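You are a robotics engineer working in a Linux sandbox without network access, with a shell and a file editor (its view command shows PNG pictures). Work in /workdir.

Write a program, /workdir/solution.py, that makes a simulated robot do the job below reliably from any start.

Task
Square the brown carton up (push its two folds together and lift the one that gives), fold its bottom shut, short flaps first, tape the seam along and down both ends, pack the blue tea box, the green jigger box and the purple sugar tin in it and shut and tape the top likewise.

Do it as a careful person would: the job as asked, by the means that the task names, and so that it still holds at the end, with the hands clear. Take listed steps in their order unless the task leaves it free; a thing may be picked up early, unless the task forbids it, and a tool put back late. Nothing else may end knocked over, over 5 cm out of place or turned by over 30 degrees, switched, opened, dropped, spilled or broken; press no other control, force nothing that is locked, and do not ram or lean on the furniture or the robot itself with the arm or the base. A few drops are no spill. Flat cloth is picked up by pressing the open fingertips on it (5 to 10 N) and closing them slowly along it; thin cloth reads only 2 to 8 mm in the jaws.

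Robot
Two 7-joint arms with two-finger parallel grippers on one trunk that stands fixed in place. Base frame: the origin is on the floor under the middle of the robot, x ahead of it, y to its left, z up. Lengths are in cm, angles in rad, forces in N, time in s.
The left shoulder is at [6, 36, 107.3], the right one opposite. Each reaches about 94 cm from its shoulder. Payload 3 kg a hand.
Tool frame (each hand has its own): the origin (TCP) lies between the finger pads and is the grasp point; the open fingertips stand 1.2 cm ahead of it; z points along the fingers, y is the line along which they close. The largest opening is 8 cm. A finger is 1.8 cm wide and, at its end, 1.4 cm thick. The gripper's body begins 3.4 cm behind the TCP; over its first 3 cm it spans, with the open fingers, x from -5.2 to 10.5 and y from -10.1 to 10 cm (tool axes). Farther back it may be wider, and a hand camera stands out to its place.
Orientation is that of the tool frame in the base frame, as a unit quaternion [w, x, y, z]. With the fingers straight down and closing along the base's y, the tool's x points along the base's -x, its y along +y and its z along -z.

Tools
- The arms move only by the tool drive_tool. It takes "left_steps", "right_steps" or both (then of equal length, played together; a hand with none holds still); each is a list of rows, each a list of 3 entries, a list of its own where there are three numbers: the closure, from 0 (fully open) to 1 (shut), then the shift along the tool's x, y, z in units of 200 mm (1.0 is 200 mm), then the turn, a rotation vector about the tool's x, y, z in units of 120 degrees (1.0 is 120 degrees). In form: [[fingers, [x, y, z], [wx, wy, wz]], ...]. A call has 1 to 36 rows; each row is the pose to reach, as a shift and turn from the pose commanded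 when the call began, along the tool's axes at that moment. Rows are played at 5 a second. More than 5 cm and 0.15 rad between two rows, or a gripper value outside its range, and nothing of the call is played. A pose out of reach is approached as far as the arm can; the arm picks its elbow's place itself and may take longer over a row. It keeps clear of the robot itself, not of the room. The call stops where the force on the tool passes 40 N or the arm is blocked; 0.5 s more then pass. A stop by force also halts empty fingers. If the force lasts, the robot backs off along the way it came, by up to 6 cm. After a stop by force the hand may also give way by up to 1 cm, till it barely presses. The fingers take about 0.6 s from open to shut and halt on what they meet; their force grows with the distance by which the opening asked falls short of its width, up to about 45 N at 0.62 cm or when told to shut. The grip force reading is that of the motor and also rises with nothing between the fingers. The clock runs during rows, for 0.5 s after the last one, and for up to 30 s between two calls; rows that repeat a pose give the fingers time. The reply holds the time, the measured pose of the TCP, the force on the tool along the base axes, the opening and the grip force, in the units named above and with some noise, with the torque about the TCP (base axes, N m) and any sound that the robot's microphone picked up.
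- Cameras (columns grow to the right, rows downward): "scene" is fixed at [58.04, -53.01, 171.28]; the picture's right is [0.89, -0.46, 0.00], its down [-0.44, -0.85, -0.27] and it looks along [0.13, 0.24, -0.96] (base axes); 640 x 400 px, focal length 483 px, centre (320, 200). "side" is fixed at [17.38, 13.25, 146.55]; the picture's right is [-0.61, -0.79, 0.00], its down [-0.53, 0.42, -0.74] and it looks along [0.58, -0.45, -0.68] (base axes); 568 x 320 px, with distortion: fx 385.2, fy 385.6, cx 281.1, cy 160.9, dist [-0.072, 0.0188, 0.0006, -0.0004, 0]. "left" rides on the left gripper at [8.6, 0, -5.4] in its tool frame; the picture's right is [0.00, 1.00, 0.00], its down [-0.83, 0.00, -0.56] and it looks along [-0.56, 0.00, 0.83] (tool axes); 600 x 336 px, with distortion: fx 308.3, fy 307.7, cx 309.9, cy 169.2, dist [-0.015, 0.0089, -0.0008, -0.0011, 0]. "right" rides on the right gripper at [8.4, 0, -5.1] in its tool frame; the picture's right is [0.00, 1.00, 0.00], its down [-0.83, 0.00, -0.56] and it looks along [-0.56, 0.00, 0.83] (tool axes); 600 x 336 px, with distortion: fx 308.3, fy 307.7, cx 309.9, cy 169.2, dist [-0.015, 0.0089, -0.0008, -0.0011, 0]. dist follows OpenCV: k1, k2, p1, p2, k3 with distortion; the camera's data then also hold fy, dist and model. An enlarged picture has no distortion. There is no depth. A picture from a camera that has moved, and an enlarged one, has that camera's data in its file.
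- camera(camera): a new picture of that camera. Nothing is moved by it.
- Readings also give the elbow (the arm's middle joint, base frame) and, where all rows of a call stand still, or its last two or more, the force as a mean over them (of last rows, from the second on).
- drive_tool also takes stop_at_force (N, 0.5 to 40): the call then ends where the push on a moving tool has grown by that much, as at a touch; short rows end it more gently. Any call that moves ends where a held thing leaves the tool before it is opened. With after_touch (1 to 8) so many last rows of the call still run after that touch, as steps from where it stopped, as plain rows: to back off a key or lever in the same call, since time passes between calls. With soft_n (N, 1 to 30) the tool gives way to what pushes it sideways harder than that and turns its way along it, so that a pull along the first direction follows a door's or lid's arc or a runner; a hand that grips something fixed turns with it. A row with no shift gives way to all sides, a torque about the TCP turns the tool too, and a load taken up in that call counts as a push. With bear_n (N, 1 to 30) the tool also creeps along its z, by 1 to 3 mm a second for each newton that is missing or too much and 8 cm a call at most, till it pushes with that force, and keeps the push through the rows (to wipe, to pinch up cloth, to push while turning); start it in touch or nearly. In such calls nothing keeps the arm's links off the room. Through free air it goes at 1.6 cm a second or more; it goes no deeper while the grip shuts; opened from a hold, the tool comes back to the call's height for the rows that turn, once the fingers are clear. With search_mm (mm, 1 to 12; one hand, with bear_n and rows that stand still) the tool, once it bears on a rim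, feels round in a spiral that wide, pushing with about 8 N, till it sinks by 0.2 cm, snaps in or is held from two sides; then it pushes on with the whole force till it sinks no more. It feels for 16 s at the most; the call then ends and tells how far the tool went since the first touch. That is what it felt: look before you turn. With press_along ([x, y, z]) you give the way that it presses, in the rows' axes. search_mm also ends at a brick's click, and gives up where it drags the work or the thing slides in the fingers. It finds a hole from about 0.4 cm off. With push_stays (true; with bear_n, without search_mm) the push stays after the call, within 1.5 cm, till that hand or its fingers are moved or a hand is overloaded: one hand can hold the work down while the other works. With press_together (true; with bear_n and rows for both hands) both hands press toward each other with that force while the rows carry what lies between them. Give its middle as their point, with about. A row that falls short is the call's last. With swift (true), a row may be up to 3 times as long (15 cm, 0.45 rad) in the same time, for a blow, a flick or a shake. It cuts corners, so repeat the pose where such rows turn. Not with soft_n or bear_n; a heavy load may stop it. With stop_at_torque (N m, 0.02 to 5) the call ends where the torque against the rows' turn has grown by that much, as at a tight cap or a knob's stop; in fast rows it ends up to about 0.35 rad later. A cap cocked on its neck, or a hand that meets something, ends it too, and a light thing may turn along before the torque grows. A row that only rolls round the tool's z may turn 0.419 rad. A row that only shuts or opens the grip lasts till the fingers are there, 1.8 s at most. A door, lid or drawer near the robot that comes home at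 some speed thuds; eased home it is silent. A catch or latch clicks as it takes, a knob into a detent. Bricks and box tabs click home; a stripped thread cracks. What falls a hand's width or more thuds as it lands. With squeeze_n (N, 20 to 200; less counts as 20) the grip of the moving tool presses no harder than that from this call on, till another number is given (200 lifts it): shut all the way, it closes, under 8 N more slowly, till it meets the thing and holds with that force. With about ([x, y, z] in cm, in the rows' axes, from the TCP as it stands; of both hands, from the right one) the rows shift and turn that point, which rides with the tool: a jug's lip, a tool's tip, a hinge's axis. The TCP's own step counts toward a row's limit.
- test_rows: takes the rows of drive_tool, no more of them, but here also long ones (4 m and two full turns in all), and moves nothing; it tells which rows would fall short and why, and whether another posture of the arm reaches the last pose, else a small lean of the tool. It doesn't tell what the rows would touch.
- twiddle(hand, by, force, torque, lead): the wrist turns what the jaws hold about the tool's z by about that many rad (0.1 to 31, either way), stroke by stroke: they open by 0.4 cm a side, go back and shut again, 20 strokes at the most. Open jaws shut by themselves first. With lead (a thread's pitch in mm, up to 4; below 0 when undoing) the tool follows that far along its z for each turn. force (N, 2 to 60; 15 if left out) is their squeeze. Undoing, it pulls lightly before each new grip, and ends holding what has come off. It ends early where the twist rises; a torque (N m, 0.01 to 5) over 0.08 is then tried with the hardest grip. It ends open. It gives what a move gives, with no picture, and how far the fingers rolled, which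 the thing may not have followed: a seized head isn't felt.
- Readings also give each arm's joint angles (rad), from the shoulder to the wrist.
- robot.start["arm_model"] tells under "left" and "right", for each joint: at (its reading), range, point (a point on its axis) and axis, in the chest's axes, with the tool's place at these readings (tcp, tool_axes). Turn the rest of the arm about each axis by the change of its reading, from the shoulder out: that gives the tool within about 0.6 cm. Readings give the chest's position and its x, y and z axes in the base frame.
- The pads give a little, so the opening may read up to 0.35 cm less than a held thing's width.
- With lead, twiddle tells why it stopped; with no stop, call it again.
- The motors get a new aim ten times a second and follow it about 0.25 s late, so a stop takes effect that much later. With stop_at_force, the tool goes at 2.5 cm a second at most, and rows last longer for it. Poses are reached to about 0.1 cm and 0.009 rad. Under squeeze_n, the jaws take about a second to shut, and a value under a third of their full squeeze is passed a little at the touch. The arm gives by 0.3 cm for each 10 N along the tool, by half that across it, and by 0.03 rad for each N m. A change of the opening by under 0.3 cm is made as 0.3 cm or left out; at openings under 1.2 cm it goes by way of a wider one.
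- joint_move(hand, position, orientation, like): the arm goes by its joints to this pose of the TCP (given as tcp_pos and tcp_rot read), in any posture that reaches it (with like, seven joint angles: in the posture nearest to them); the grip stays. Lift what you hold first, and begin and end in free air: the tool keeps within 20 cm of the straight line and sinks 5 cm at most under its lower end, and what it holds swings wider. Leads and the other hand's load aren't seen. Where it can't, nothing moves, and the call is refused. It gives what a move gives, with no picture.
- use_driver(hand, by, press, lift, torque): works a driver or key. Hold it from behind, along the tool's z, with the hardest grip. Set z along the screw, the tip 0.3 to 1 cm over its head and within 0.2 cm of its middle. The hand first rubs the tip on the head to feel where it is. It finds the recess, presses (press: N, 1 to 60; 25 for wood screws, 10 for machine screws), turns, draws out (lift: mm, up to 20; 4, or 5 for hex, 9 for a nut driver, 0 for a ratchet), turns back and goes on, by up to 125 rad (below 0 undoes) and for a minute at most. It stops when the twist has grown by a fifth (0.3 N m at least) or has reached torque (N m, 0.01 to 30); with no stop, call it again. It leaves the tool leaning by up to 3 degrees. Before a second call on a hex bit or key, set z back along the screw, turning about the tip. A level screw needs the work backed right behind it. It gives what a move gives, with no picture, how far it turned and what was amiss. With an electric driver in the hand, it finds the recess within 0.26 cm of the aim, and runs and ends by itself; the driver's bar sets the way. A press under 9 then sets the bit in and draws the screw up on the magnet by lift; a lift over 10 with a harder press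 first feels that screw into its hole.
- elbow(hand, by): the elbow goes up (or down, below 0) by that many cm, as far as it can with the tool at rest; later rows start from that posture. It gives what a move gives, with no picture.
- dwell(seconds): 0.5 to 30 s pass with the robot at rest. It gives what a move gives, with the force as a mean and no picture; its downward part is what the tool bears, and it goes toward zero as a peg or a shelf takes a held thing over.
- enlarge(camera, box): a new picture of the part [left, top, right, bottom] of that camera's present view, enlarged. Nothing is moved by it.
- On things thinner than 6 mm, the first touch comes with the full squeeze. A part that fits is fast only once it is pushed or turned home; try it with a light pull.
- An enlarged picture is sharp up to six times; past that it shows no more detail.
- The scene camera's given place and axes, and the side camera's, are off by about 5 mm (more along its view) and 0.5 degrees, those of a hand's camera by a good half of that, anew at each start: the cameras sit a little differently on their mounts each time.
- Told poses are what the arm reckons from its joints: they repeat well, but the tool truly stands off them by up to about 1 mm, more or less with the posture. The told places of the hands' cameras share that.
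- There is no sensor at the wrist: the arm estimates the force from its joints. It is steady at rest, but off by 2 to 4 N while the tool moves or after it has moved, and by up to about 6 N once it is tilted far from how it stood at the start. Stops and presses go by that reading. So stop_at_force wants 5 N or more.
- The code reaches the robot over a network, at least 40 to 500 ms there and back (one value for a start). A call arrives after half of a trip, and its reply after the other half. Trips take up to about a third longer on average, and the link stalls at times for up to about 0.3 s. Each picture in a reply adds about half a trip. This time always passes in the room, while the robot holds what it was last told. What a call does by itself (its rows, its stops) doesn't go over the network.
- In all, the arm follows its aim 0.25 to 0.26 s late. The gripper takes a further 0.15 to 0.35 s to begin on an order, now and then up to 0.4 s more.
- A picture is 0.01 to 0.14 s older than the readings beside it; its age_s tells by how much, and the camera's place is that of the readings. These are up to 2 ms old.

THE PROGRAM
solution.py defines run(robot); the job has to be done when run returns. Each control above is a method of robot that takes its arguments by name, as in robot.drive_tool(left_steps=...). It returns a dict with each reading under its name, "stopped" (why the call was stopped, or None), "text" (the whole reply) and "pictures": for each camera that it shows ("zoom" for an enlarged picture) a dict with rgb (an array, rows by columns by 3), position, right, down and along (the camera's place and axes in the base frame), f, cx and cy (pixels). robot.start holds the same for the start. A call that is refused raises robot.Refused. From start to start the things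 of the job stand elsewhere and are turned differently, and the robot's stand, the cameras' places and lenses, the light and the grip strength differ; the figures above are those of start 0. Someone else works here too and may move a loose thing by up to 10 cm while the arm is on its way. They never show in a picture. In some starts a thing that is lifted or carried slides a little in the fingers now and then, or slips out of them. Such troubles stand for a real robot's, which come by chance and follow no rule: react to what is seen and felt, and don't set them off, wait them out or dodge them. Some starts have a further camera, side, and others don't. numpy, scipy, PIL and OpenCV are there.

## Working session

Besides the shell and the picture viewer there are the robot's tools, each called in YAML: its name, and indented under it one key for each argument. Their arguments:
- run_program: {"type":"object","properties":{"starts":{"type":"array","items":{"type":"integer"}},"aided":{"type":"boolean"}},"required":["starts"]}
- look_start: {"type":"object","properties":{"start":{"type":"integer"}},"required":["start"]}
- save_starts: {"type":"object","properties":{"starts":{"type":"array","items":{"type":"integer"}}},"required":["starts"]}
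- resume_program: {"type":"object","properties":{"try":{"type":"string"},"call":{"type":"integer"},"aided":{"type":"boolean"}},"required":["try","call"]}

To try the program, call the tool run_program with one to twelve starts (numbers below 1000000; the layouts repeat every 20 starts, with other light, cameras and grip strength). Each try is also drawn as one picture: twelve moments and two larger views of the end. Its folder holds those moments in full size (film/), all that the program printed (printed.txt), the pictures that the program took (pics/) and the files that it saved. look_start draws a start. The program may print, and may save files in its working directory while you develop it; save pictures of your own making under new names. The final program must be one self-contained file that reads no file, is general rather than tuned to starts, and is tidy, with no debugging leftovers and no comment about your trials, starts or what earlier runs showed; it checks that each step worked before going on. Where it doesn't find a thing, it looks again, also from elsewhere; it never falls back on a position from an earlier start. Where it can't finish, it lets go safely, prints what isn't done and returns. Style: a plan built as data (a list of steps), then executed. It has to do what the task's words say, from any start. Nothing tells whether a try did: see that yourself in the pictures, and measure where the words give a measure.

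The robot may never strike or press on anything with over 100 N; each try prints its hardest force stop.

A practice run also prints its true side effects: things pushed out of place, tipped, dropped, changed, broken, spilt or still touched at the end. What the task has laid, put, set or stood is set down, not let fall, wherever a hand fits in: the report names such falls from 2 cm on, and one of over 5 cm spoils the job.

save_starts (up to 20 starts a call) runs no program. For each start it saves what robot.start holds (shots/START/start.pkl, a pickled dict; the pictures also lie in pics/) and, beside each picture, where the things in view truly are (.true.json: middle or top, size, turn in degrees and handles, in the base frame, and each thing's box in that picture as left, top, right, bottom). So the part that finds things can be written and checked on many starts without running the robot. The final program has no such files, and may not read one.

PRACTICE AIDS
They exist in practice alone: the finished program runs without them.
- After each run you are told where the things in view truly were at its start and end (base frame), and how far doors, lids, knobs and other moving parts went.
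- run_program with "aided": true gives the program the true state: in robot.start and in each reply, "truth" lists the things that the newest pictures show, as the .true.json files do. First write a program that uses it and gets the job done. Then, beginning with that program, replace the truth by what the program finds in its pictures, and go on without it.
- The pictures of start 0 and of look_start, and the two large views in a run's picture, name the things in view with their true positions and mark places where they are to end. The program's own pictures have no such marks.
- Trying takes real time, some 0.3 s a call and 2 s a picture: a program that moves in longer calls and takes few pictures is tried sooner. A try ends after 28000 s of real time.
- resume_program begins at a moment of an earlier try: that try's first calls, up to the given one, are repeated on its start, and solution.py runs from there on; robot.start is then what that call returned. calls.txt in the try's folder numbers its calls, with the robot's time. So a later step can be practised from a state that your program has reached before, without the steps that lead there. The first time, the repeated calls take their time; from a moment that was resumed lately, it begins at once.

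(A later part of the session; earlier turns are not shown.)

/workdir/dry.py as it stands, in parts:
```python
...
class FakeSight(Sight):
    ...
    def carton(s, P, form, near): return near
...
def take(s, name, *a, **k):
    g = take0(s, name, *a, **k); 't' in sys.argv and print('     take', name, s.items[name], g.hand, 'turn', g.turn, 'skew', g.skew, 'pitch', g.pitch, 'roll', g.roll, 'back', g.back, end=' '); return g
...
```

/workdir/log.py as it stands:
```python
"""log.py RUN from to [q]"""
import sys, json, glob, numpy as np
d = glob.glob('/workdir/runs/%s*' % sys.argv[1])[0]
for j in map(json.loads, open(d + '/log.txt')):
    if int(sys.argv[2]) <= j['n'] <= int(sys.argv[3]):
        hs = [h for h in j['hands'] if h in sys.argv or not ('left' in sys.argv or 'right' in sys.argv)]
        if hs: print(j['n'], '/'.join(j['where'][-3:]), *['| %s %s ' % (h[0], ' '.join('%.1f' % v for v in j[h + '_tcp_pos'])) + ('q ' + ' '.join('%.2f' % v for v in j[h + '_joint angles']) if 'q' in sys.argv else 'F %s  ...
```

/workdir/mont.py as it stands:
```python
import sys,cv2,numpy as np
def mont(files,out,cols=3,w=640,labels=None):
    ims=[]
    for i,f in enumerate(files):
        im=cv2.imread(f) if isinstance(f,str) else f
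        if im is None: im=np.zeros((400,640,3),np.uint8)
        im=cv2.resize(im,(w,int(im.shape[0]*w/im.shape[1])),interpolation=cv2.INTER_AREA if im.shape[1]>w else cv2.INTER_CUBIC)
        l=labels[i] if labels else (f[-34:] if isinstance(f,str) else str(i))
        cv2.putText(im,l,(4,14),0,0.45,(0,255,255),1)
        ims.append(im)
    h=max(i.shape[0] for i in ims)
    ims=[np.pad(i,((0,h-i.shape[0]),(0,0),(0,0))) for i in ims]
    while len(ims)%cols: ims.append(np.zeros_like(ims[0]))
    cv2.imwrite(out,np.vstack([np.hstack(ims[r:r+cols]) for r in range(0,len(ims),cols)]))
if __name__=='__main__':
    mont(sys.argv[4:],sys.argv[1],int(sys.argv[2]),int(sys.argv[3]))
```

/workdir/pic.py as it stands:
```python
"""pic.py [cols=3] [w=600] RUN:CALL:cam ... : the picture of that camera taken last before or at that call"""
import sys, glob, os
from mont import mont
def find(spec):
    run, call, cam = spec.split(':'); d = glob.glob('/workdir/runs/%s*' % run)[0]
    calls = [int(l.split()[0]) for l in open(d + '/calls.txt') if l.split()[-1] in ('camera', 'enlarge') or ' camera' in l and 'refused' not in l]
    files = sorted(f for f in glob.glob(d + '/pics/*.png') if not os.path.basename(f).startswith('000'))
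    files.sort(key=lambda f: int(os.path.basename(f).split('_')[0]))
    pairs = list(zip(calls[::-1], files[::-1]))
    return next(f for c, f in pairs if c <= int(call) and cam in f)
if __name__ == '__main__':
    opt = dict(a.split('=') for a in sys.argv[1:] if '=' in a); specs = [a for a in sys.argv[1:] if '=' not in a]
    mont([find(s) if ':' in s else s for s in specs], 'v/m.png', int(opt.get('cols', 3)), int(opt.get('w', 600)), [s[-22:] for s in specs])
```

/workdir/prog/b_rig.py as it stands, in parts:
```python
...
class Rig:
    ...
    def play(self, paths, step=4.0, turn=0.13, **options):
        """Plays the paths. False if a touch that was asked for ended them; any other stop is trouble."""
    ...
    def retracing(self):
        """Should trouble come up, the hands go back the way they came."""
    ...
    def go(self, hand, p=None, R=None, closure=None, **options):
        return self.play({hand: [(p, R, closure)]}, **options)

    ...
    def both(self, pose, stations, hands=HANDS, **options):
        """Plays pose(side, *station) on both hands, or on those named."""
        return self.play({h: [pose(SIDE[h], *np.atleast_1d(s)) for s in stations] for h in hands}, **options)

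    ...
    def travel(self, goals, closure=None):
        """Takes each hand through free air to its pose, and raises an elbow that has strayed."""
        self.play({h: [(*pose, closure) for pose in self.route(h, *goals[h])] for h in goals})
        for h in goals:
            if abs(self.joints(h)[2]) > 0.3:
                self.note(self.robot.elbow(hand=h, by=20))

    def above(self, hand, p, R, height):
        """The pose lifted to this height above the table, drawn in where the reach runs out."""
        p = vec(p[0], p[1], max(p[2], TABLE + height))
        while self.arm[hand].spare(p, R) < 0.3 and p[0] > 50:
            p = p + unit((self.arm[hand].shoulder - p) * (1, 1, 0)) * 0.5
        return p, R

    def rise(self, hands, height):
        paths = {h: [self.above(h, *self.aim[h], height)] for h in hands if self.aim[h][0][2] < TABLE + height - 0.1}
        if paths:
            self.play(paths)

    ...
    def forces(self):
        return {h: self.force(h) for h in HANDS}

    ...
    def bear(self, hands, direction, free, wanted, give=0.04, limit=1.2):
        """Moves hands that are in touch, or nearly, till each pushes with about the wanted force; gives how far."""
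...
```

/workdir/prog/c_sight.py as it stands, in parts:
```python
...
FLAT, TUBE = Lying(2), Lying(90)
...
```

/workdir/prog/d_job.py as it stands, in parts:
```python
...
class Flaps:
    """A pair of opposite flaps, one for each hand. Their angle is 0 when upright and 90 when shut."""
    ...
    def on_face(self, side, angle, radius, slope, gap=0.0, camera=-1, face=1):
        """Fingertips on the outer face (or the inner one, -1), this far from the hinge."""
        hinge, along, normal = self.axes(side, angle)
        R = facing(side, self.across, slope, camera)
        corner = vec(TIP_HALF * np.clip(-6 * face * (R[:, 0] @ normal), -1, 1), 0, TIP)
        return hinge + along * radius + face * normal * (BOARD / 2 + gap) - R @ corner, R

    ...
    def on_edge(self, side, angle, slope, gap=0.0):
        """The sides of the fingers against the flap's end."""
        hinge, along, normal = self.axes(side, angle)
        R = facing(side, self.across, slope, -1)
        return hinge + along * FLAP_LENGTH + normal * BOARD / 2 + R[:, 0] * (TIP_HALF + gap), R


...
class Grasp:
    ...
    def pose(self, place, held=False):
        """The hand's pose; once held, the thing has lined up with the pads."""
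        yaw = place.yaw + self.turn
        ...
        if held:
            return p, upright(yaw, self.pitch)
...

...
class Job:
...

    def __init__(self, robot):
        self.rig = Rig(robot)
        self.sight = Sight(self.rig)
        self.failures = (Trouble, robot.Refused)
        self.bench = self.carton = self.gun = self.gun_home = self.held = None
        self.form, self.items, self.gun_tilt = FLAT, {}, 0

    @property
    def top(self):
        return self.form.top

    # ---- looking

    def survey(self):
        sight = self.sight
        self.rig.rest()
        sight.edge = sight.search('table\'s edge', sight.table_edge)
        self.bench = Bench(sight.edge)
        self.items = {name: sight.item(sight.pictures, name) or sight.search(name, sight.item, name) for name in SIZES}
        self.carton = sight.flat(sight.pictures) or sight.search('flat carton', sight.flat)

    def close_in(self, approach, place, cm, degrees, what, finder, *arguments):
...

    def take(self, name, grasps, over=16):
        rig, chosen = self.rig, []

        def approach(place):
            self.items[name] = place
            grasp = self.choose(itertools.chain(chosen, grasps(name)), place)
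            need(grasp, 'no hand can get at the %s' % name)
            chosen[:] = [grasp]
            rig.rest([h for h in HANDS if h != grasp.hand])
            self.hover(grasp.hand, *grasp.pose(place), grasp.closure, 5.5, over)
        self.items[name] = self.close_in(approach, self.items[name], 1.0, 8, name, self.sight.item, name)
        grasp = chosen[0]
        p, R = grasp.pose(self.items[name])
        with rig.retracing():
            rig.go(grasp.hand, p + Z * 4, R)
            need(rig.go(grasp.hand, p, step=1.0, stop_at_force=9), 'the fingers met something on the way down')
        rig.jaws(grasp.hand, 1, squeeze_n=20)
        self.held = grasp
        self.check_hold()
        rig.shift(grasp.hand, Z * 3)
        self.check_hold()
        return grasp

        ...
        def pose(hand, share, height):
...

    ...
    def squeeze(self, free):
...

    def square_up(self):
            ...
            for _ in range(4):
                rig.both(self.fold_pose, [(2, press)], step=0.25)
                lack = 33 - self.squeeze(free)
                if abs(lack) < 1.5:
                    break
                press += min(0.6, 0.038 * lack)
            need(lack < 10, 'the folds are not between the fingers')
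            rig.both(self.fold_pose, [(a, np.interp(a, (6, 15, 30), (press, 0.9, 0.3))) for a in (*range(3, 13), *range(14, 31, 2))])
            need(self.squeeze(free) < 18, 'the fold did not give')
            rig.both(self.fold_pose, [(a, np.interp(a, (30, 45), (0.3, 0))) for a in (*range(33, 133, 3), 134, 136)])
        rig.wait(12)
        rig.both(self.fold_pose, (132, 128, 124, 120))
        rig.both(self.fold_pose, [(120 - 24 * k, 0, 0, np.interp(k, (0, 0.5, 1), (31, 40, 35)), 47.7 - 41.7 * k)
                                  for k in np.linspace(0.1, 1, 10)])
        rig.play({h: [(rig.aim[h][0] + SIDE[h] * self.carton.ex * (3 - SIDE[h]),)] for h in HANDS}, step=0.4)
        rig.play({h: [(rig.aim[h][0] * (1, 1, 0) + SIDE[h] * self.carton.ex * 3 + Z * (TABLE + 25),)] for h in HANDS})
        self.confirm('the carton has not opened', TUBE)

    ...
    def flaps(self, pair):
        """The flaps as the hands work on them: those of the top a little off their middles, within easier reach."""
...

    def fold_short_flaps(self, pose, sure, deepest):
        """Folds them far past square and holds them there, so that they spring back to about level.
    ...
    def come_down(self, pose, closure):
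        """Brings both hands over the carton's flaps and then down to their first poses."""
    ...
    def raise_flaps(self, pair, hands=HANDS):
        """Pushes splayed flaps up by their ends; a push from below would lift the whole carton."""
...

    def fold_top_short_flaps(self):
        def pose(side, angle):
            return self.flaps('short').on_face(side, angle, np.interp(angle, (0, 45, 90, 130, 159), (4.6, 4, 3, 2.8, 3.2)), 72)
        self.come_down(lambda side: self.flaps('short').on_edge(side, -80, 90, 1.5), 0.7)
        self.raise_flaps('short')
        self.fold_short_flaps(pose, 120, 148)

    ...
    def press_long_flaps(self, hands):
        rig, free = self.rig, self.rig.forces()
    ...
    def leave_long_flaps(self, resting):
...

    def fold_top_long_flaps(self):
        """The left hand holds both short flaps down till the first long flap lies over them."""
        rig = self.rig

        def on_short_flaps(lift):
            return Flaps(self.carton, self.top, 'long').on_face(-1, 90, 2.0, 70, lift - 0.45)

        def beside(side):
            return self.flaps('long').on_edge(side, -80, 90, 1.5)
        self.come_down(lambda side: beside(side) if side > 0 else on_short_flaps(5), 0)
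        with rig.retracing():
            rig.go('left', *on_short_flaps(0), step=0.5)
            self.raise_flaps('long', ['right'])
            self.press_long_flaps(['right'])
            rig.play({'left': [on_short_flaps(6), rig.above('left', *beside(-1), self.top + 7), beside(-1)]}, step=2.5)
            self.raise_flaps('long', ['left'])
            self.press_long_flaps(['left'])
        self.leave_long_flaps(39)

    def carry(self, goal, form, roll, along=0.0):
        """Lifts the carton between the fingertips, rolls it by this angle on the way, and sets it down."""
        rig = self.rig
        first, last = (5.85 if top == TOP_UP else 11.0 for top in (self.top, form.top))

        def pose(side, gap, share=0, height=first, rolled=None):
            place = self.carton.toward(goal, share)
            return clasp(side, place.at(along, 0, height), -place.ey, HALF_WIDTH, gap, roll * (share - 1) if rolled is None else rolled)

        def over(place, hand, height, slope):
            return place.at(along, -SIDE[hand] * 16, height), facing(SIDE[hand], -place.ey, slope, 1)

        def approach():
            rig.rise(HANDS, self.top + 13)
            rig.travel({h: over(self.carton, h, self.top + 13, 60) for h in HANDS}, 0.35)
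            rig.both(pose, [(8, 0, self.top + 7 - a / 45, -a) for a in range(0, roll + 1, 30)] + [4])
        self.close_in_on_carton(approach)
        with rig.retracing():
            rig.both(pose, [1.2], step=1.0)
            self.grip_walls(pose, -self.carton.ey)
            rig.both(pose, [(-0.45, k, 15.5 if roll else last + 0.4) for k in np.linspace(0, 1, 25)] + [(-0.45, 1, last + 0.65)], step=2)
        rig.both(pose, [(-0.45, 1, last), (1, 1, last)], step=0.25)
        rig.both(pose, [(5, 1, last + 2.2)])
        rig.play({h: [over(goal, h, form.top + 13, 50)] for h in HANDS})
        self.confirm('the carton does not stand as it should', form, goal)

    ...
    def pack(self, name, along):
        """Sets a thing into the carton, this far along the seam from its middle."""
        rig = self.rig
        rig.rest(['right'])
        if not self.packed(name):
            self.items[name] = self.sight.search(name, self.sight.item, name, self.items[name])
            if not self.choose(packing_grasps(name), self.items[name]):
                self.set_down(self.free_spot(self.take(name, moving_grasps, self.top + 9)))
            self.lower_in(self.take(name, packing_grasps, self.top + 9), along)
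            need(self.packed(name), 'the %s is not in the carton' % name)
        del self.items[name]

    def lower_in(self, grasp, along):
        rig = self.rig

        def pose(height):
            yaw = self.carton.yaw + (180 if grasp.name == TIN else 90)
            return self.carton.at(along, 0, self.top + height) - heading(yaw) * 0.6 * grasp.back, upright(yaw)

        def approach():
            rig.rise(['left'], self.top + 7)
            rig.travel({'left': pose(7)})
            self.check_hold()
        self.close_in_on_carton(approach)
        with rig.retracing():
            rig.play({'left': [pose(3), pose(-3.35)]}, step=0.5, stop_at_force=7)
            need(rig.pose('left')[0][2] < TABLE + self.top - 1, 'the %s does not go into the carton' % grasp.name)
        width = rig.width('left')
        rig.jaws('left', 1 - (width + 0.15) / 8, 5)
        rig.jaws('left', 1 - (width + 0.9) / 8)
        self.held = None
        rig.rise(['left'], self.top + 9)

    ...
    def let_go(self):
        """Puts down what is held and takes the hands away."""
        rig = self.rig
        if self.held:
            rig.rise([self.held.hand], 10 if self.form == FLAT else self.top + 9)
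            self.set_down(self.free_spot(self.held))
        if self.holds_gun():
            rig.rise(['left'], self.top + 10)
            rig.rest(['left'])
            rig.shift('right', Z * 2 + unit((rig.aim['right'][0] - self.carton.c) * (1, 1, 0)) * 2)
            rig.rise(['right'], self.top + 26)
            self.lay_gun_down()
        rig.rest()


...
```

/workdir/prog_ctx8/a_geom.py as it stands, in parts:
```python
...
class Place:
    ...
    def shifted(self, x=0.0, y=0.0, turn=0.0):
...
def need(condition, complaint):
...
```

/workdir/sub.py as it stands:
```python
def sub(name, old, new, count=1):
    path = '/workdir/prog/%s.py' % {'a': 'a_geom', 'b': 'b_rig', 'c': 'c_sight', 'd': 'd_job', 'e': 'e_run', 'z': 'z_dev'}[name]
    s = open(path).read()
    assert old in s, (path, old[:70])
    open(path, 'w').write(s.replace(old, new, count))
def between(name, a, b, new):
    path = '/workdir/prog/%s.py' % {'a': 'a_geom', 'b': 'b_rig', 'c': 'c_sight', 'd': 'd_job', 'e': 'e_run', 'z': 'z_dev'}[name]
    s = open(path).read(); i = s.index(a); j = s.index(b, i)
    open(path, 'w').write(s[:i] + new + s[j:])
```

```bash
cd /workdir && python3 log.py 067_start7 380 396 | cut -c1-200; python3 log.py 067_start7 405 418 | cut -c1-200;  python3 log.py 067_start1 120 132 | cut -c1-230; python3 log.py 067_start1 140 156 | cut -c1-230; grep -B3 -A6 TROUBLE runs/067_start1/sight.txt | head -14 | cut -c1-170
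```

```text
381 pack/take | l 69.6 24.8 82.7 F -1 0 1 w8.00  
382 pack/take | l 69.6 24.8 78.6 F -0 0 0 w8.00  
383 pack/take/jaws | l 69.6 24.8 78.6 F -0 0 1 w5.40  
384 pack/take/shift | l 69.6 24.8 81.6 F -1 1 -0 w5.40  
385 to/approach/rise | l 69.7 24.8 91.7 F -1 1 -1 w5.40  
386 to/approach/travel | l 59.5 -8.1 91.5 F -0 -0 -1 w5.40  
391 pack/lower_in | l 59.6 -8.1 81.4 F -0 0 5 w5.40  
392 pack/lower_in/jaws | l 59.6 -8.1 81.4 F -0 -0 2 w5.49  
393 pack/lower_in/jaws | l 59.6 -8.1 81.4 F -0 -0 4 w6.31  
394 pack/lower_in/rise | l 59.5 -8.0 93.5 F -1 0 1 w6.31  
405 fold_top_short_flaps/come_down | l 46.5 -6.5 85.0 F -1 0 -0 w2.39 | r 81.3 -18.9 85.0 F -0 0 -2 w2.39  
406 fold_top_short_flaps/raise_flaps | l 52.7 -8.8 90.2 F -2 1 0 w2.41 | r 75.0 -16.5 90.2 F 1 -3 -4 w2.39  
407 fold_top_short_flaps/fold_short_flaps | l 57.9 -10.6 84.3 F 3 -1 4 w2.41 | r 69.9 -14.7 84.2 F -3 0 1 w2.38  
408 fold_top_short_flaps/fold_short_flaps | l 57.8 -10.6 84.2 F 5 -1 3 w2.39 | r 70.1 -14.8 84.1 F -2 1 3 w2.39  
409 fold_top_short_flaps/fold_short_flaps | l 57.5 -10.6 84.1 F 2 -0 5 w2.39 | r 70.2 -14.7 84.0 F -2 1 2 w2.39  
410 fold_top_short_flaps/fold_short_flaps | l 57.4 -10.5 83.9 F 2 -1 5 w2.39 | r 70.3 -14.8 83.8 F -2 0 2 w2.39  
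411 fold_top_short_flaps/fold_short_flaps | l 57.4 -10.4 83.7 F 3 -0 5 w2.39 | r 70.3 -14.8 83.6 F -3 2 2 w2.39  
412 fold_top_short_flaps/fold_short_flaps | l 57.4 -10.3 83.6 F 4 0 6 w2.38 | r 70.5 -14.8 83.4 F -4 1 2 w2.39  
413 fold_top_short_flaps/fold_short_flaps | l 57.3 -10.2 83.5 F 4 0 8 w2.38 | r 70.5 -14.9 83.3 F -4 1 3 w2.39  
414 fold_top_short_flaps/fold_short_flaps | l 57.2 -10.2 83.4 F 5 1 10 w2.38 | r 70.7 -14.9 83.1 F -4 0 2 w2.39  
416 fold_top_short_flaps/fold_short_flaps | l 56.0 -10.0 88.1 F -1 1 1 w2.39 | r 71.7 -15.4 88.2 F -0 0 -4 w2.39  
417 fold_short_flaps/draw_back/rise | l 56.0 -10.0 95.5 F -1 1 0 w2.39 | r 71.8 -15.5 95.5 F -0 -0 -3 w2.39  
418 fold_top_short_flaps/fold_short_flaps/draw_back | l 56.0 -1.0 95.6 F -1 -0 -0 w2.39 | r 71.8 -24.4 95.6 F 0 1 -2 w2.39  
121 square_up | l 65.4 -1.7 76.8 F 0 1 1 w5.21 | r 68.8 -37.9 76.7 F 0 1 3 w5.24  
122 square_up | l 65.4 -1.7 75.3 F 1 2 0 w5.21 | r 68.8 -37.9 75.2 F -2 -1 5 w5.26  
123 square_up | l 65.8 -3.0 75.2 F -4 19 4 w5.18 | r 68.6 -36.6 75.3 F 1 -20 3 w5.24  
124 square_up | l 66.0 -3.0 75.2 F -3 30 4 w5.21 | r 68.6 -36.7 75.3 F 2 -28 2 w5.24  
125 square_up | l 66.1 -3.0 75.2 F -2 32 6 w5.21 | r 68.6 -36.7 75.3 F 2 -31 2 w5.24  
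126 square_up | l 65.6 -2.6 76.6 F -1 11 -2 w5.21 | r 68.6 -35.9 80.1 F -1 -12 2 w5.24  
127 square_up | l 66.0 -2.5 82.1 F 1 3 1 w5.21 | r 68.6 -36.1 83.0 F -2 2 1 w5.24  stopped in row 13 (right hand): the force on the t
128 square_up/retracing | l 65.5 -1.7 75.3 F 0 1 -1 w5.21 | r 69.0 -37.9 76.0 F -2 6 11 w5.24  
129 square_up/retracing | l 66.0 -0.9 79.3 F 2 2 -0 w5.21 | r 68.6 -37.4 79.4 F -2 1 -0 w5.24  
130 let_go/rest/rise | l 66.0 -0.8 101.0 F -0 1 -1 w5.21 | r 68.5 -37.5 101.0 F 0 0 0 w5.24  
131 let_go/rest/travel | l 45.9 30.1 106.0 F 1 2 -0 w5.21 | r 43.9 -46.1 105.9 F 0 1 2 w5.24  
132 square_up/approach/travel | l 65.6 -1.6 88.3 F 2 2 -2 w5.21 | r 68.7 -38.1 88.4 F -2 1 3 w5.24  
141 to/approach/rise | l 65.5 -1.6 88.0 F 1 2 -0 w5.21 | r 68.8 -38.1 87.9 F -1 1 0 w5.24  
142 to/approach/travel | l 67.9 -13.9 87.3 F -1 -1 0 w4.00 | r 67.8 -32.2 87.3 F -1 -0 2 w4.06  
143 close_in/to/approach | l 67.9 -13.9 79.3 F -1 0 -0 w4.00 | r 67.9 -32.2 79.2 F -2 0 2 w4.06  
148 approach/lay_out/drag | l 68.1 -13.5 77.2 F 1 1 1 w4.00 | r 68.1 -31.6 77.2 F -2 -0 2 w4.06  
149 approach/lay_out/drag | l 68.2 -13.5 76.4 F -2 2 7 w4.00 | r 68.1 -31.7 76.5 F -5 1 15 w4.09  
150 lay_out/drag/bear | l 68.2 -13.5 76.3 F -1 3 8 w4.00 | r 68.2 -31.7 76.5 F -5 1 16 w4.09  
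151 lay_out/drag/bear | l 68.2 -13.5 76.3 F -1 3 8 w4.00 | r 68.2 -31.7 76.5 F -4 1 16 w4.09  
152 lay_out/drag/bear | l 68.2 -13.5 76.3 F -1 3 9 w4.00 | r 68.2 -31.7 76.5 F -4 0 16 w4.09  
153 approach/lay_out/drag | l 67.3 -10.7 76.3 F 2 -3 7 w4.00 | r 67.3 -28.9 76.5 F 2 -6 14 w4.03  
154 lay_out/drag/rise | l 67.2 -10.3 94.1 F 0 2 -2 w4.00 | r 67.0 -28.6 94.0 F -2 -0 1 w4.06  
  #103 flat  (69.25, -13.68, -102.9 deg) [0.99 0.69 0.34] err +0.0 -0.2 -2 reck -0.2 -0.1 -1  0.2s
  #111 flat  (66.75, -12.67, -85.8 deg) [0.98 0.63 2.29] err +0.0 +0.1 -1 reck -0.1 -0.2 -1  0.2s
  #120 flat  (66.55, -13.38, -84.9 deg) [0.90 0.55 0.01] err -0.2 -0.6 +0 reck +0.0 +0.1 -1  0.2s
  TROUBLE 129 Trouble('a move was stopped: stopped in row 13 (right hand): the force on the tool passed its limit at 45 N (the readings are from after the stop); the comm
  #140 flat  (67.25, -16.54, -84.8 deg) [0.92 0.53 0.22] err -0.4 -0.5 +0 reck -1.2 +2.6 +0  0.1s
  #147 flat  (67.43, -16.09, -84.5 deg) [0.98 0.72 0.00] err -0.3 -0.1 +0 reck -0.4 -0.5 +0  0.2s
  #158 flat  (66.72, -12.74, -86.0 deg) [0.97 0.64 2.14] err +0.0 +0.3 -1 reck -0.2 -0.0 +0  0.2s
  #164 flat  (66.52, -13.58, -85.1 deg) [0.91 0.57 0.04] err -0.2 -0.6 -0 reck +0.6 -3.5 +0  0.1s
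  #171 flat  (66.59, -13.51, -85.2 deg) [0.91 0.59 0.07] err -0.1 -0.5 -0 reck -0.2 -0.6 -0  0.1s
  #187 carton  (66.64, -14.10, -85.5 deg) [0.86 0.88] err -0.3 +1.0 -1 reck -0.3 +1.6 -0 bbf=-0 btf=0 bw=88 fbf=0 ftf=0 lbf=-0 ltf=0 lw=92 rbf=0 rtf=0 rw=92 0.1s
--
  #395 item blue  (59.74, 25.19, 91.0 deg) [0.80 0.85 -0.40] err -0.3 +0.3 +1 reck -0.3 +0.3 +1  0.1s
  #402 item blue  (60.25, 24.94, 90.0 deg) [0.85 0.85 -0.43] err +0.2 +0.0 +0 reck -0.3 +0.3 +1  0.1s
  #412 carton  (66.28, -20.23, -24.4 deg) [0.90 0.67] err -1.3 +0.5 -1 reck -1.9 +11.8 +2 bbf=90 btf=-83 bw=93 fbf=90 ftf=-77 lbf=90 ltf=-82 lw=87 rbf=90 rtf=-86 rw=87 0.
```

```bash
cd /workdir && for r in 067_start0 067_start1 067_start3 067_start4 067_start5 067_start7 066_start2 066_start11 066_start15; do echo $r; python3 log.py $r 0 200 | grep -E " square_up \|" | tail -12 | awk '{printf "%s l %s,%s F%s,%s r %s,%s F%s,%s\n",$1,$6,$7,$10,$11,$16,$17,$20,$21}' | head -7 | tr '\n' ';'; echo; done
```

```text
067_start0
133 l -1.9,77.0 F-0,1 r -38.1,76.8 F1,1;134 l -1.8,75.4 F0,-0 r -38.1,75.3 F-0,2;135 l -3.4,75.4 F18,3 r -36.8,75.4 F-18,1;136 l -3.4,75.4 F26,5 r -36.9,75.5 F-27,2;137 l -3.4,75.4 F31,6 r -36.9,75.5 F-31,2;138 l -3.0,76.9 F7,-2 r -36.0,80.2 F-7,-1;139 l -10.4,89.6 F6,2 r -26.5,87.3 F-7,0;
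067_start1
127 l -2.5,82.1 F3,1 r -36.1,83.0 F2,1;172 l -1.8,76.8 F2,-0 r -38.3,76.9 F1,3;173 l -1.8,75.4 F2,0 r -38.3,75.4 F1,4;174 l -3.3,75.4 F18,4 r -36.9,75.4 F-16,2;175 l -3.3,75.4 F28,7 r -36.9,75.5 F-29,1;176 l -3.3,75.4 F32,7 r -36.9,75.5 F-32,2;177 l -2.9,76.9 F8,-3 r -36.1,80.2 F-6,1;
067_start3
99 l -1.4,76.7 F-1,-0 r -37.7,77.0 F-2,1;100 l -1.4,75.3 F0,2 r -37.7,75.4 F-1,1;101 l -2.9,75.3 F20,6 r -36.5,75.5 F-19,-1;102 l -2.8,75.3 F29,9 r -36.5,75.5 F-28,-1;103 l -2.9,75.3 F33,9 r -36.5,75.5 F-32,-0;104 l -2.6,76.6 F6,-2 r -35.6,80.2 F-9,-2;105 l -9.9,89.4 F8,3 r -26.1,87.4 F-9,-2;
067_start4
107 l -1.7,76.9 F1,-0 r -37.8,76.9 F-0,-0;108 l -1.6,75.4 F1,-1 r -37.9,75.4 F1,0;109 l -3.1,75.4 F20,4 r -36.7,75.4 F-19,-1;110 l -3.1,75.4 F29,7 r -36.7,75.5 F-29,-1;111 l -3.1,75.4 F32,8 r -36.7,75.5 F-32,-0;112 l -2.8,76.9 F6,-3 r -35.7,80.2 F-6,-1;113 l -10.1,89.6 F8,1 r -26.2,87.4 F-7,-3;
067_start5
123 l -1.9,77.0 F0,2 r -38.0,76.8 F-0,-0;124 l -1.9,75.4 F-1,3 r -38.0,75.3 F0,1;125 l -3.2,75.4 F19,5 r -36.9,75.3 F-21,-1;126 l -3.3,75.4 F29,7 r -36.9,75.5 F-31,0;127 l -3.3,75.4 F31,8 r -36.9,75.5 F-32,-0;128 l -3.3,75.4 F32,9 r -36.9,75.5 F-34,-1;129 l -3.0,76.8 F7,-1 r -35.9,80.2 F-7,0;
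067_start7
85 l -2.5,76.8 F1,-0 r -38.8,76.8 F1,-1;86 l -2.5,75.3 F1,0 r -38.8,75.3 F-0,-1;87 l -4.0,75.3 F18,2 r -37.4,75.4 F-17,-1;88 l -4.0,75.2 F29,7 r -37.4,75.5 F-31,-2;89 l -4.0,75.2 F32,7 r -37.4,75.5 F-33,-1;90 l -3.6,76.8 F8,-1 r -36.6,80.3 F-9,-2;91 l -11.1,89.4 F7,-0 r -27.1,87.3 F-7,-4;
066_start2
125 l -1.2,76.8 F0,2 r -37.4,76.9 F-0,2;126 l -1.2,75.3 F0,2 r -37.4,75.3 F0,1;127 l -2.5,75.3 F21,4 r -36.1,75.4 F-19,1;128 l -2.5,75.2 F29,4 r -36.1,75.4 F-27,1;129 l -2.5,75.2 F33,5 r -36.1,75.4 F-31,0;130 l -2.3,76.8 F7,-3 r -35.2,80.2 F-7,-0;131 l -9.7,89.5 F8,2 r -25.8,87.5 F-7,-0;
066_start11
129 l -2.0,76.8 F0,1 r -38.4,76.7 F-2,0;130 l -2.0,75.3 F-1,4 r -38.3,75.3 F-1,-0;131 l -3.4,75.2 F18,3 r -37.0,75.3 F-18,-0;132 l -3.5,75.2 F30,4 r -37.0,75.3 F-28,-1;133 l -3.5,75.2 F34,6 r -37.1,75.4 F-32,-1;134 l -3.2,76.8 F7,-1 r -36.1,80.1 F-6,-1;135 l -10.5,89.5 F6,2 r -26.6,87.3 F-10,-2;
066_start15
107 l 4.8,76.9 F0,1 r -31.7,76.7 F1,-1;108 l 4.8,75.4 F0,1 r -31.6,75.3 F-1,1;109 l 3.4,75.4 F17,2 r -30.3,75.3 F-18,-1;110 l 3.4,75.4 F28,4 r -30.3,75.3 F-27,-1;111 l 3.4,75.4 F32,5 r -30.3,75.3 F-31,0;112 l 3.4,75.4 F31,4 r -30.3,75.3 F-32,-0;113 l 3.7,76.9 F7,-0 r -29.5,80.1 F-6,-1;
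```

```bash
cd /workdir && python3 - <<'E'
from sub import *
between('d', '    def fold_top_long_flaps(self', '    def carry(self', '''    def fold_top_long_flaps(self):
        """The near short flap stands too high over the tin, so the left hand holds it down till the first long flap
        lies over it. While one hand folds, the other one bears on the carton, which would slide away."""
        rig = self.rig

        def on_near_end(lift):
            return Flaps(self.carton.shifted(-6.8), self.top, 'long').on_face(-1, 90, 2.0, 70, lift - 0.4)

        def beside(side):
            return self.flaps('long').on_edge(side, -80, 90, 1.5)
        self.come_down(lambda side: beside(side) if side > 0 else on_near_end(4), 0.55)
        free = rig.forces()
        with rig.retracing():
            rig.go('left', *on_near_end(-0.3), step=0.4)
            rig.bear(['left'], -Z, free, 15)
            self.raise_flaps('long', ['right'])
            self.press_long_flaps(['right'])
            rig.bear(['right'], -Z, free, 14)
            rig.play({'left': [on_near_end(6), rig.above('left', *beside(-1), self.top + 7), beside(-1)]}, step=2.5)
            self.raise_flaps('long', ['left'])
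            self.press_long_flaps(['left'])
        self.leave_long_flaps(39)

''')
sub('d', "self.fold_short_flaps(pose, 120, 148)", "self.fold_short_flaps(pose, 124, 156)")
sub('d', '''            rig.rise(['left'], self.top + 7)
            rig.travel({'left': pose(7)})''', '''            rig.rise(['left'], self.top + 11)
            rig.travel({'left': pose(11)})''')
sub('d', '''            rig.play({'left': [pose(3), pose(-3.35)]}, step=0.5, stop_at_force=7)''', '''            rig.go('left', *pose(6))
            rig.go('left', *pose(-3.65), step=0.5, stop_at_force=10)''')
sub('d', "rig.rise([self.held.hand], 10 if self.form == FLAT else self.top + 9)", "rig.rise([self.held.hand], 10 if self.form == FLAT else self.top + 11)")
sub('d', '''            rig.both(self.fold_pose, [(a, np.interp(a, (30, 45), (0.3, 0))) for a in (*range(33, 133, 3), 134, 136)])''',
'''            for angles in np.array_split((*range(33, 133, 3), 134, 136), 9):
                need(self.squeeze(free) < 20, 'the folds do not give')
                rig.both(self.fold_pose, [(a, np.interp(a, (30, 45), (0.3, 0))) for a in angles])''')
sub('d', '''            need(self.squeeze(free) < 18, 'the fold did not give')
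''', '')
E
grep -n "def set_down" -A10 prog/d_job.py; python3 dry.py 7 15 2 11 2>&1 | cut -c1-200; python3 dry.py 15 v | grep -E "^  17"
```

```text
252:    def set_down(self, place):
253-        rig, grasp = self.rig, self.held
254-        p, R = grasp.pose(place, held=True)
255-        self.hover(grasp.hand, p, R, None, 2.2, 10)
256-        self.check_hold()
257-        rig.go(grasp.hand, p - Z * 0.5, step=0.25, stop_at_force=7)
258-        rig.jaws(grasp.hand, grasp.closure)
259-        self.held, self.items[grasp.name] = None, place
260-        rig.rise([grasp.hand], 12)
261-
262-    def free_spot(self, grasp):
START 7
  calls 282 rows 2389
START 15
  calls 325 rows 2870
START 2
  calls 303 rows 2611
START 11
  calls 303 rows 2564
  17 fold the top's l: miss 0.03 right 492 [0.19, 0.37, 0.08, 2.21, -0.06, 0.57, -0.91] | gap 1.3 541 | wrists 24.8 492 | low 7.6 left 508 | margin 0.8 right q4 482 | spare 5.6 right 480
```

```bash
cd /workdir && python3 - <<'E'
from sub import *
sub('d', '''    # ---- looking
''', '''    @property
    def headroom(self):
        """A height at which a hand, and a box in it, pass over the carton and the things."""
        return 14 if self.form == FLAT else self.top + 11

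    # ---- looking
''')
sub('d', "def take(self, name, grasps, over=16):", "def take(self, name, grasps):")
sub('d', "grasp.closure, 5.5, over)", "grasp.closure, 5.5, self.headroom)")
sub('d', "None, 2.2, 10)", "None, 2.2, self.headroom)")
sub('d', "self.take(name, moving_grasps, self.top + 9)", "self.take(name, moving_grasps)")
sub('d', "self.take(name, packing_grasps, self.top + 9)", "self.take(name, packing_grasps)")
sub('d', '''            rig.rise([self.held.hand], 10 if self.form == FLAT else self.top + 11)
''', '')
E
python3 dry.py $(seq 0 19) 2>&1 | grep -v calls | cut -c1-200 | tr '\n' ' '; ./build inspect
```

```text
START 0 START 1 START 2 START 3 START 4 START 5 START 6 START 7 START 8 START 9 START 10 START 11 START 12 START 13 START 14 START 15 START 16 START 17 START 18 START 19 
```

run_program:
  starts: [6,8,9]
  aided: true

```text
start 6: the program ran to its end; ended at 632 s after 392 calls; force stops 0; side effects: none; picture: runs/068_start6/film.png
truly, at the start (base frame, cm): brown carton middle [75.1, -32.2, 74.2], turned -116.0 degrees; blue tea box middle [81.9, 7.1, 76.1], turned -48.0 degrees; brown carton inside top [71.1, -30.3, 80.8], turned -116.0 degrees; green jigger box middle [68.1, 13.1, 76.1], turned 0.0 degrees; purple sugar tin middle [78.8, -9.4, 76.0], turned -179.0 degrees; brown carton back bottom flap middle [61.9, -40.4, 75.0], turned to 0.0 degrees (shut 90.0, open 0.0); brown carton right bottom flap middle [61.0, -43.2, 74.4], turned to -0.0 degrees (shut 90.0, open 0.0); brown carton front bottom flap middle [67.5, -28.6, 74.2], turned to 0.0 degrees (shut 90.0, open 0.0); brown carton left bottom flap middle [69.2, -26.1, 74.8], turned to 0.0 degrees (shut 90.0, open 0.0); brown carton back wall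 middle [69.5, -44.0, 75.0], turned to 178.0 degrees (shut 90.0, open 0.0); brown carton left wall middle [76.4, -29.5, 74.8], turned to 2.0 degrees (shut 90.0, open 0.0)
truly, at the end (base frame, cm): brown carton middle [64.3, -15.4, 85.6], turned -19.0 degrees; blue tea box middle [70.9, 25.2, 76.1], turned -90.0 degrees; brown carton inside top [66.5, -9.1, 90.1], turned -19.0 degrees; green jigger box middle [61.1, 25.3, 76.1], turned 90.0 degrees; purple sugar tin middle [81.0, 22.1, 76.0], turned -89.0 degrees; teal tape gun middle [70.9, -45.7, 78.9], turned -142.0 degrees; brown carton front bottom flap middle [65.4, -12.3, 90.7], turned to 90.4 degrees (shut 90.0, open 0.0); brown carton left wall middle [57.7, -6.0, 85.6], turned to 87.0 degrees (shut 90.0, open 0.0); brown carton left bottom flap middle [60.8, -7.3, 90.3], turned to 91.2 degrees (shut 90.0, open 0.0)
truly, parts that move: brown carton back bottom flap turns from 90 (shut) to 0 (open) degrees: 0 at the start, 0 to 90.4 on the way, 90.4 at the end; brown carton right bottom flap turns from 90 (shut) to 0 (open) degrees: -0 at the start, -0 to 151.1 on the way, 91.3 at the end; brown carton front bottom flap turns from 90 (shut) to 0 (open) degrees: 0 at the start, -0.2 to 90.4 on the way, 90.4 at the end; brown carton left bottom flap turns from 90 (shut) to 0 (open) degrees: 0 at the start, 0 to 150.8 on the way, 91.2 at the end; brown carton back wall turns from 90 (shut) to 0 (open) degrees: 178 at the start, 45 to 178 on the way, 93 at the end; brown carton left wall turns from 90 (shut) to 0 (open) degrees: 2 at the start, 2 to 135 on the way, 87 at the end; brown carton left top flap turns from 90 (shut) to 0 (open) degrees: 0 at the start, 0 to 0 on the way, 0 at the end; brown carton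 front top flap turns from 90 (shut) to 0 (open) degrees: 0 at the start, 0 to 1.8 on the way, 1.1 at the end
step 7 call 242 ['tape_seam', 'lay_gun_down', 'play', 'need']
tape the bottom: a move was stopped: stopped in row 25 (right hand): the held thing left the tool; the commanded pose is now the measured one
step 8 call 297 ['put_gun_back', 'search', 'need']
put the tape gun back: the tape gun is not to be seen
step 8 call 339 ['put_gun_back', 'search', 'need']
put the tape gun back: the tape gun is not to be seen
step 8 call 382 ['put_gun_back', 'search', 'need']
put the tape gun back: the tape gun is not to be seen
GAVE UP at 8
carton 66.4 -9.03 -20.1

start 8: the program ran to its end; ended at 492 s after 358 calls; force stops 0; side effects: none; picture: runs/068_start8/film.png
truly, at the start (base frame, cm): brown carton middle [76.7, -31.5, 74.2], turned -109.0 degrees; blue tea box middle [60.1, 6.9, 76.1], turned 59.0 degrees; brown carton inside top [72.5, -30.0, 80.8], turned -109.0 degrees; green jigger box middle [87.5, 4.1, 76.1], turned -60.0 degrees; purple sugar tin middle [73.9, -13.9, 76.0], turned 5.0 degrees; brown carton back bottom flap middle [64.5, -41.0, 75.0], turned to 0.0 degrees (shut 90.0, open 0.0); brown carton right bottom flap middle [63.9, -43.9, 74.4], turned to -0.0 degrees (shut 90.0, open 0.0); brown carton right wall middle [71.5, -46.6, 74.4], turned to 2.0 degrees (shut 90.0, open 0.0); brown carton back wall middle [72.5, -43.7, 75.0], turned to 178.0 degrees (shut 90.0, open 0.0); brown carton front bottom flap middle [68.8, -28.7, 74.2], turned to 0.0 degrees (shut 90.0, open 0.0); brown carton left bottom flap middle [70.2, -26.0, 74.8], turned to 0.0 degrees (shut 90.0, open 0.0); brown carton back top flap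 middle [80.4, -46.5, 75.0], turned to 0.0 degrees (shut 90.0, open 0.0); brown carton left wall middle [77.7, -28.6, 74.8], turned to 2.0 degrees (shut 90.0, open 0.0); teal tape gun middle [75.0, -65.1, 76.9], turned 10.0 degrees
truly, at the end (base frame, cm): brown carton middle [64.3, -15.4, 85.6], turned -20.0 degrees; blue tea box middle [59.9, 25.1, 76.1], turned 90.0 degrees; brown carton inside top [66.6, -9.1, 90.1], turned -20.0 degrees; green jigger box middle [69.9, 25.4, 76.1], turned 90.0 degrees; purple sugar tin middle [79.9, 24.8, 76.0], turned -26.0 degrees; brown carton front bottom flap middle [65.2, -12.9, 92.7], turned to 52.7 degrees (shut 90.0, open 0.0); teal tape gun middle [75.6, -53.5, 76.7], turned -136.0 degrees; brown carton left wall middle [57.8, -5.8, 85.6], turned to 87.0 degrees (shut 90.0, open 0.0); brown carton left bottom flap middle [60.9, -7.2, 90.2], turned to 91.9 degrees (shut 90.0, open 0.0); brown carton back bottom flap middle [68.6, -5.6, 92.7], turned to 52.7 degrees (shut 90.0, open 0.0)
truly, parts that move: brown carton back bottom flap turns from 90 (shut) to 0 (open) degrees: 0 at the start, 0 to 90.1 on the way, 52.7 at the end; brown carton right bottom flap turns from 90 (shut) to 0 (open) degrees: -0 at the start, -0 to 149.5 on the way, 90.3 at the end; brown carton right wall turns from 90 (shut) to 0 (open) degrees: 2 at the start, 2 to 135 on the way, 87 at the end; brown carton back wall turns from 90 (shut) to 0 (open) degrees: 178 at the start, 45 to 178 on the way, 93 at the end; brown carton front bottom flap turns from 90 (shut) to 0 (open) degrees: 0 at the start, -0.3 to 90.2 on the way, 52.7 at the end; brown carton left bottom flap turns from 90 (shut) to 0 (open) degrees: 0 at the start, 0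 to 151.8 on the way, 91.9 at the end; brown carton back top flap turns from 90 (shut) to 0 (open) degrees: 0 at the start, -0.4 to 0.7 on the way, 0.7 at the end; brown carton left wall turns from 90 (shut) to 0 (open) degrees: 2 at the start, 2 to 135 on the way, 87 at the end
step 1 call 18 ['hover', 'travel', 'play', 'need']
set the things aside: a move was stopped: stopped in row 7 (left hand): the held thing left the tool; the commanded pose is now the measured one
letting go: the blue tea box is not in the fingers
step 7 call 249 ['tape_seam', 'take_gun', 'play', 'need']
tape the bottom: a move was stopped: stopped in row 28 (right hand): the held thing left the tool; the commanded pose is now the measured one
step 7 call 298 ['tape_seam', 'take_gun', 'search', 'need']
tape the bottom: the tape gun is not to be seen
step 7 call 346 ['tape_seam', 'take_gun', 'search', 'need']
tape the bottom: the tape gun is not to be seen
GAVE UP at 7
carton 66.7 -9.1 -21.0

start 9: the program ran to its end; ended at 1370 s after 675 calls; force stops 0; side effects: purple sugar tin was let fall 2 cm into its place; picture: runs/068_start9/film.png
truly, at the start (base frame, cm): brown carton middle [70.1, -34.7, 74.2], turned -49.0 degrees; blue tea box middle [68.4, -9.8, 76.1], turned -13.0 degrees; brown carton inside top [66.7, -37.6, 80.8], turned -49.0 degrees; green jigger box middle [67.5, -0.2, 76.1], turned -151.0 degrees; purple sugar tin middle [82.3, -6.5, 76.0], turned -106.0 degrees; brown carton left bottom flap middle [62.1, -37.6, 74.8], turned to 0.0 degrees (shut 90.0, open 0.0); brown carton front bottom flap middle [63.7, -40.2, 74.2], turned to 0.0 degrees (shut 90.0, open 0.0); brown carton left top flap middle [74.2, -27.2, 74.8], turned to 0.0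 degrees (shut 90.0, open 0.0); brown carton left wall middle [68.1, -32.4, 74.8], turned to 2.0 degrees (shut 90.0, open 0.0); brown carton front top flap middle [76.4, -29.2, 74.2], turned to 0.0 degrees (shut 90.0, open 0.0)
truly, at the end (base frame, cm): brown carton middle [65.2, -15.5, 79.2], turned 160.0 degrees; brown carton inside top [67.5, -9.2, 74.8], turned 160.0 degrees
truly, parts that move: brown carton left bottom flap turns from 90 (shut) to 0 (open) degrees: 0 at the start, 0 to 151.5 on the way, 89.7 at the end; brown carton front bottom flap turns from 90 (shut) to 0 (open) degrees: 0 at the start, -0.6 to 90.4 on the way, 90 at the end; brown carton left top flap turns from 90 (shut) to 0 (open) degrees: 0 at the start, -132.8 to 153.6 on the way, 93 at the end; brown carton left wall turns from 90 (shut) to 0 (open) degrees: 2 at the start, 2 to 135 on the way, 87.1 at the end; brown carton front top flap turns from 90 (shut) to 0 (open) degrees: 0 at the start, -127.7 to 90.5 on the way, 90.4 at the end; brown carton back bottom flap turns from 90 (shut) to 0 (open) degrees: 0 at the start, 0 to 90.4 on the way, 90 at the end; brown carton back top flap turns from 90 (shut) to 0 (open) degrees: 0 at the start, -130 to 90.4 on the way, 90.4 at the end; brown carton back wall turns from 90 (shut) to 0 (open) degrees: 178 at the start, 45 to 178 on the way, 92.9 at the end
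step 16 call 485 ['fold_top_short_flaps', 'fold_short_flaps', 'confirm', 'need']
fold the top's short flaps: a short flap has not stayed down
step 16 call 522 ['fold_top_short_flaps', 'fold_short_flaps', 'confirm', 'need']
fold the top's short flaps: a short flap has not stayed down
ALL DONE t=1334
carton 67.02 -9.18 -20.2
```

```bash
cd /workdir
python3 log.py 068_start6 238 246 right | cut -c1-200; python3 log.py 068_start8 244 252 right | cut -c1-200; python3 log.py 068_start8 14 26 | cut -c1-200; sed -n '/^16 /,/^17 /p' runs/068_start9/sight.txt | cut -c1-170; python3 pic.py 068_start6:297:scene 068_start6:275:right 068_start6:297:right 068_start8:298:scene 068_start8:262:right 068_start8:298:right cols=3 w=600
```

```text
238 tape_seam/lay_tape/roll | r 39.2 0.9 102.7 F 6 -1 -7 w2.20 snap 
241 tape_seam/lay_tape/roll | r 54.8 -4.8 115.5 F 3 -2 -6 w2.20  
242 tape_seam/lay_gun_down | r 69.1 -53.2 98.9 F 4 -2 -2 w0.00 thud stopped in row 25 (right hand): the held thing lef
243 let_go/rest/rise | r 69.1 -53.2 100.9 F 4 -1 -1 w0.00  
244 let_go/rest/travel | r 44.0 -46.0 105.9 F 3 -1 0 w0.00  
246 tape_seam/take_gun | r 71.0 -67.5 81.4 F 0 0 0 w5.54  
247 tape_seam/take_gun | r 71.0 -67.5 76.9 F -1 0 0 w5.54  
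248 tape_seam/take_gun/jaws | r 71.0 -67.5 76.9 F -1 0 0 w2.21  
249 tape_seam/take_gun | r 68.7 -50.6 104.3 F 1 -0 1 w0.00  stopped in row 28 (right hand): the held thing lef
250 let_go/rest/travel | r 44.0 -46.1 105.9 F 1 -1 -0 w0.00  
251 tape_seam/take_gun/travel | r 58.0 -60.1 108.0 F -1 -0 1 w6.40  
14 make_room/take | l 60.4 6.6 77.3 F -0 -2 1 w7.39  
15 make_room/take/jaws | l 60.3 6.6 77.2 F -1 -2 0 w4.90  
16 make_room/take/shift | l 60.3 6.7 80.2 F -1 -3 1 w4.90  
17 set_down/hover/rise | l 60.4 6.6 88.0 F -2 -2 1 w4.90  
18 set_down/hover/travel | l 60.2 17.1 88.0 F -0 -2 2 w3.58 thud stopped in row 7 (left hand): the held thing left 
19 set_down/hover/travel | l 60.0 25.0 88.0 F -0 -3 1 w0.00  
20 let_go/set_down/hover | l 60.0 25.0 79.5 F -1 -2 2 w0.00  
21 set_down/check_hold/jaws | l 60.0 25.1 79.5 F 1 -1 2 w8.00  
22 approach/hover/rise | l 60.0 25.0 88.0 F -2 -2 1 w8.00  
23 approach/hover/travel | l 60.3 6.7 87.9 F -1 -2 1 w7.39  
24 close_in/approach/hover | l 60.3 6.7 82.7 F -2 -2 4 w7.39  
16 fold the top's short flaps (call 454, t=876)
  #460 carton  (66.03, -9.70, -20.1 deg) [0.95 0.38] err -0.5 -0.2 +2 reck -0.4 -0.1 +2 bbf=90 btf=-78 bw=93 fbf=90 ftf=-76 lbf=90 ltf=-80 lw=87 rbf=90 rtf=-89 rw=87 0.2s
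  #479 carton  (65.21, -9.70, -20.5 deg) [0.96 0.69] err +0.0 -0.2 -1 reck +0.8 -0.2 -0 bbf=90 btf=-78 bw=93 fbf=90 ftf=-76 lbf=90 ltf=-64 lw=87 rbf=90 rtf=-84 rw=87 0.2s
  #479 prefers   [-0.87 2347.72]    0.0s
  #485 carton  (65.90, -9.74, -19.5 deg) [0.91 0.81] err +0.7 -0.2 +0 reck +0.8 -0.2 -0 btf=-78 ftf=-76 rtf=-84 0.1s
  #485 prefers   [-0.78 1847.83]    0.0s
  TROUBLE 485 Trouble('a short flap has not stayed down') ['fold_top_short_flaps', 'fold_short_flaps', 'confirm', 'need']
  #491 carton  (64.45, -9.82, -20.1 deg) [0.91 0.35] err -0.7 -0.3 -0 reck +0.8 -0.2 -0 bbf=90 btf=-78 bw=93 fbf=90 ftf=-76 lbf=90 ltf=-64 lw=87 rbf=90 rtf=-84 rw=87 0.5s
  #497 carton  (64.46, -9.82, -20.1 deg) [0.93 0.37] err -0.7 -0.3 -0 reck -0.7 -0.3 -0 bbf=90 btf=-78 bw=93 fbf=90 ftf=-76 lbf=90 ltf=-64 lw=87 rbf=90 rtf=-84 rw=87 0.1s
  #516 carton  (55.54, -5.41, -27.1 deg) [0.93 0.62] err +0.3 -0.3 -0 reck +9.2 -4.7 +7 bbf=90 btf=-78 bw=93 fbf=90 ftf=-76 lbf=90 ltf=-70 lw=87 rbf=90 rtf=-79 rw=87 0.7s
  #516 prefers   [-0.67 1296.63]    0.0s
  #522 carton  (55.31, -5.31, -27.1 deg) [0.91 0.80] err +0.1 -0.2 -0 reck +9.2 -4.7 +7 btf=-78 bw=93 ftf=-76 rbf=90 rtf=-79 rw=87 0.7s
  #522 prefers   [-0.77 1829.13]    0.0s
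  TROUBLE 522 Trouble('a short flap has not stayed down') ['fold_top_short_flaps', 'fold_short_flaps', 'confirm', 'need']
  #528 carton  (54.88, -4.94, -25.9 deg) [0.96 0.55] err -0.3 +0.2 +1 reck +9.2 -4.7 +7 bbf=90 btf=-78 bw=93 fbf=90 ftf=-76 lbf=90 ltf=-70 lw=87 rbf=90 rtf=-79 rw=87 0.7s
  #533 carton  (54.84, -4.97, -25.9 deg) [0.96 0.44] err -0.4 +0.2 +1 reck -0.3 +0.2 +1 bbf=90 btf=-78 bw=93 fbf=90 ftf=-76 lbf=90 ltf=-70 lw=87 rbf=90 rtf=-79 rw=87 0.2s
  #552 carton  (55.16, -5.34, -26.4 deg) [0.96 0.75] err -0.8 +0.1 +2 reck -1.1 +0.4 +2 bbf=90 btf=-78 bw=93 fbf=90 ftf=-76 lbf=90 ltf=93 lw=87 rbf=90 rtf=82 rw=87 0.2s
  #552 prefers   [0.28 503.40]    0.0s
  #552 prefers   [0.64 1786.71]    0.0s
  #552 carton  (55.16, -5.34, -26.4 deg) [0.96 0.75] err -0.8 +0.1 +2 reck -1.1 +0.4 +2 bbf=90 btf=-78 bw=93 fbf=90 ftf=-76 lbf=90 ltf=93 lw=87 rbf=90 rtf=82 rw=87 0.2s
17 fold the top's long flaps (call 552, t=1081)
```

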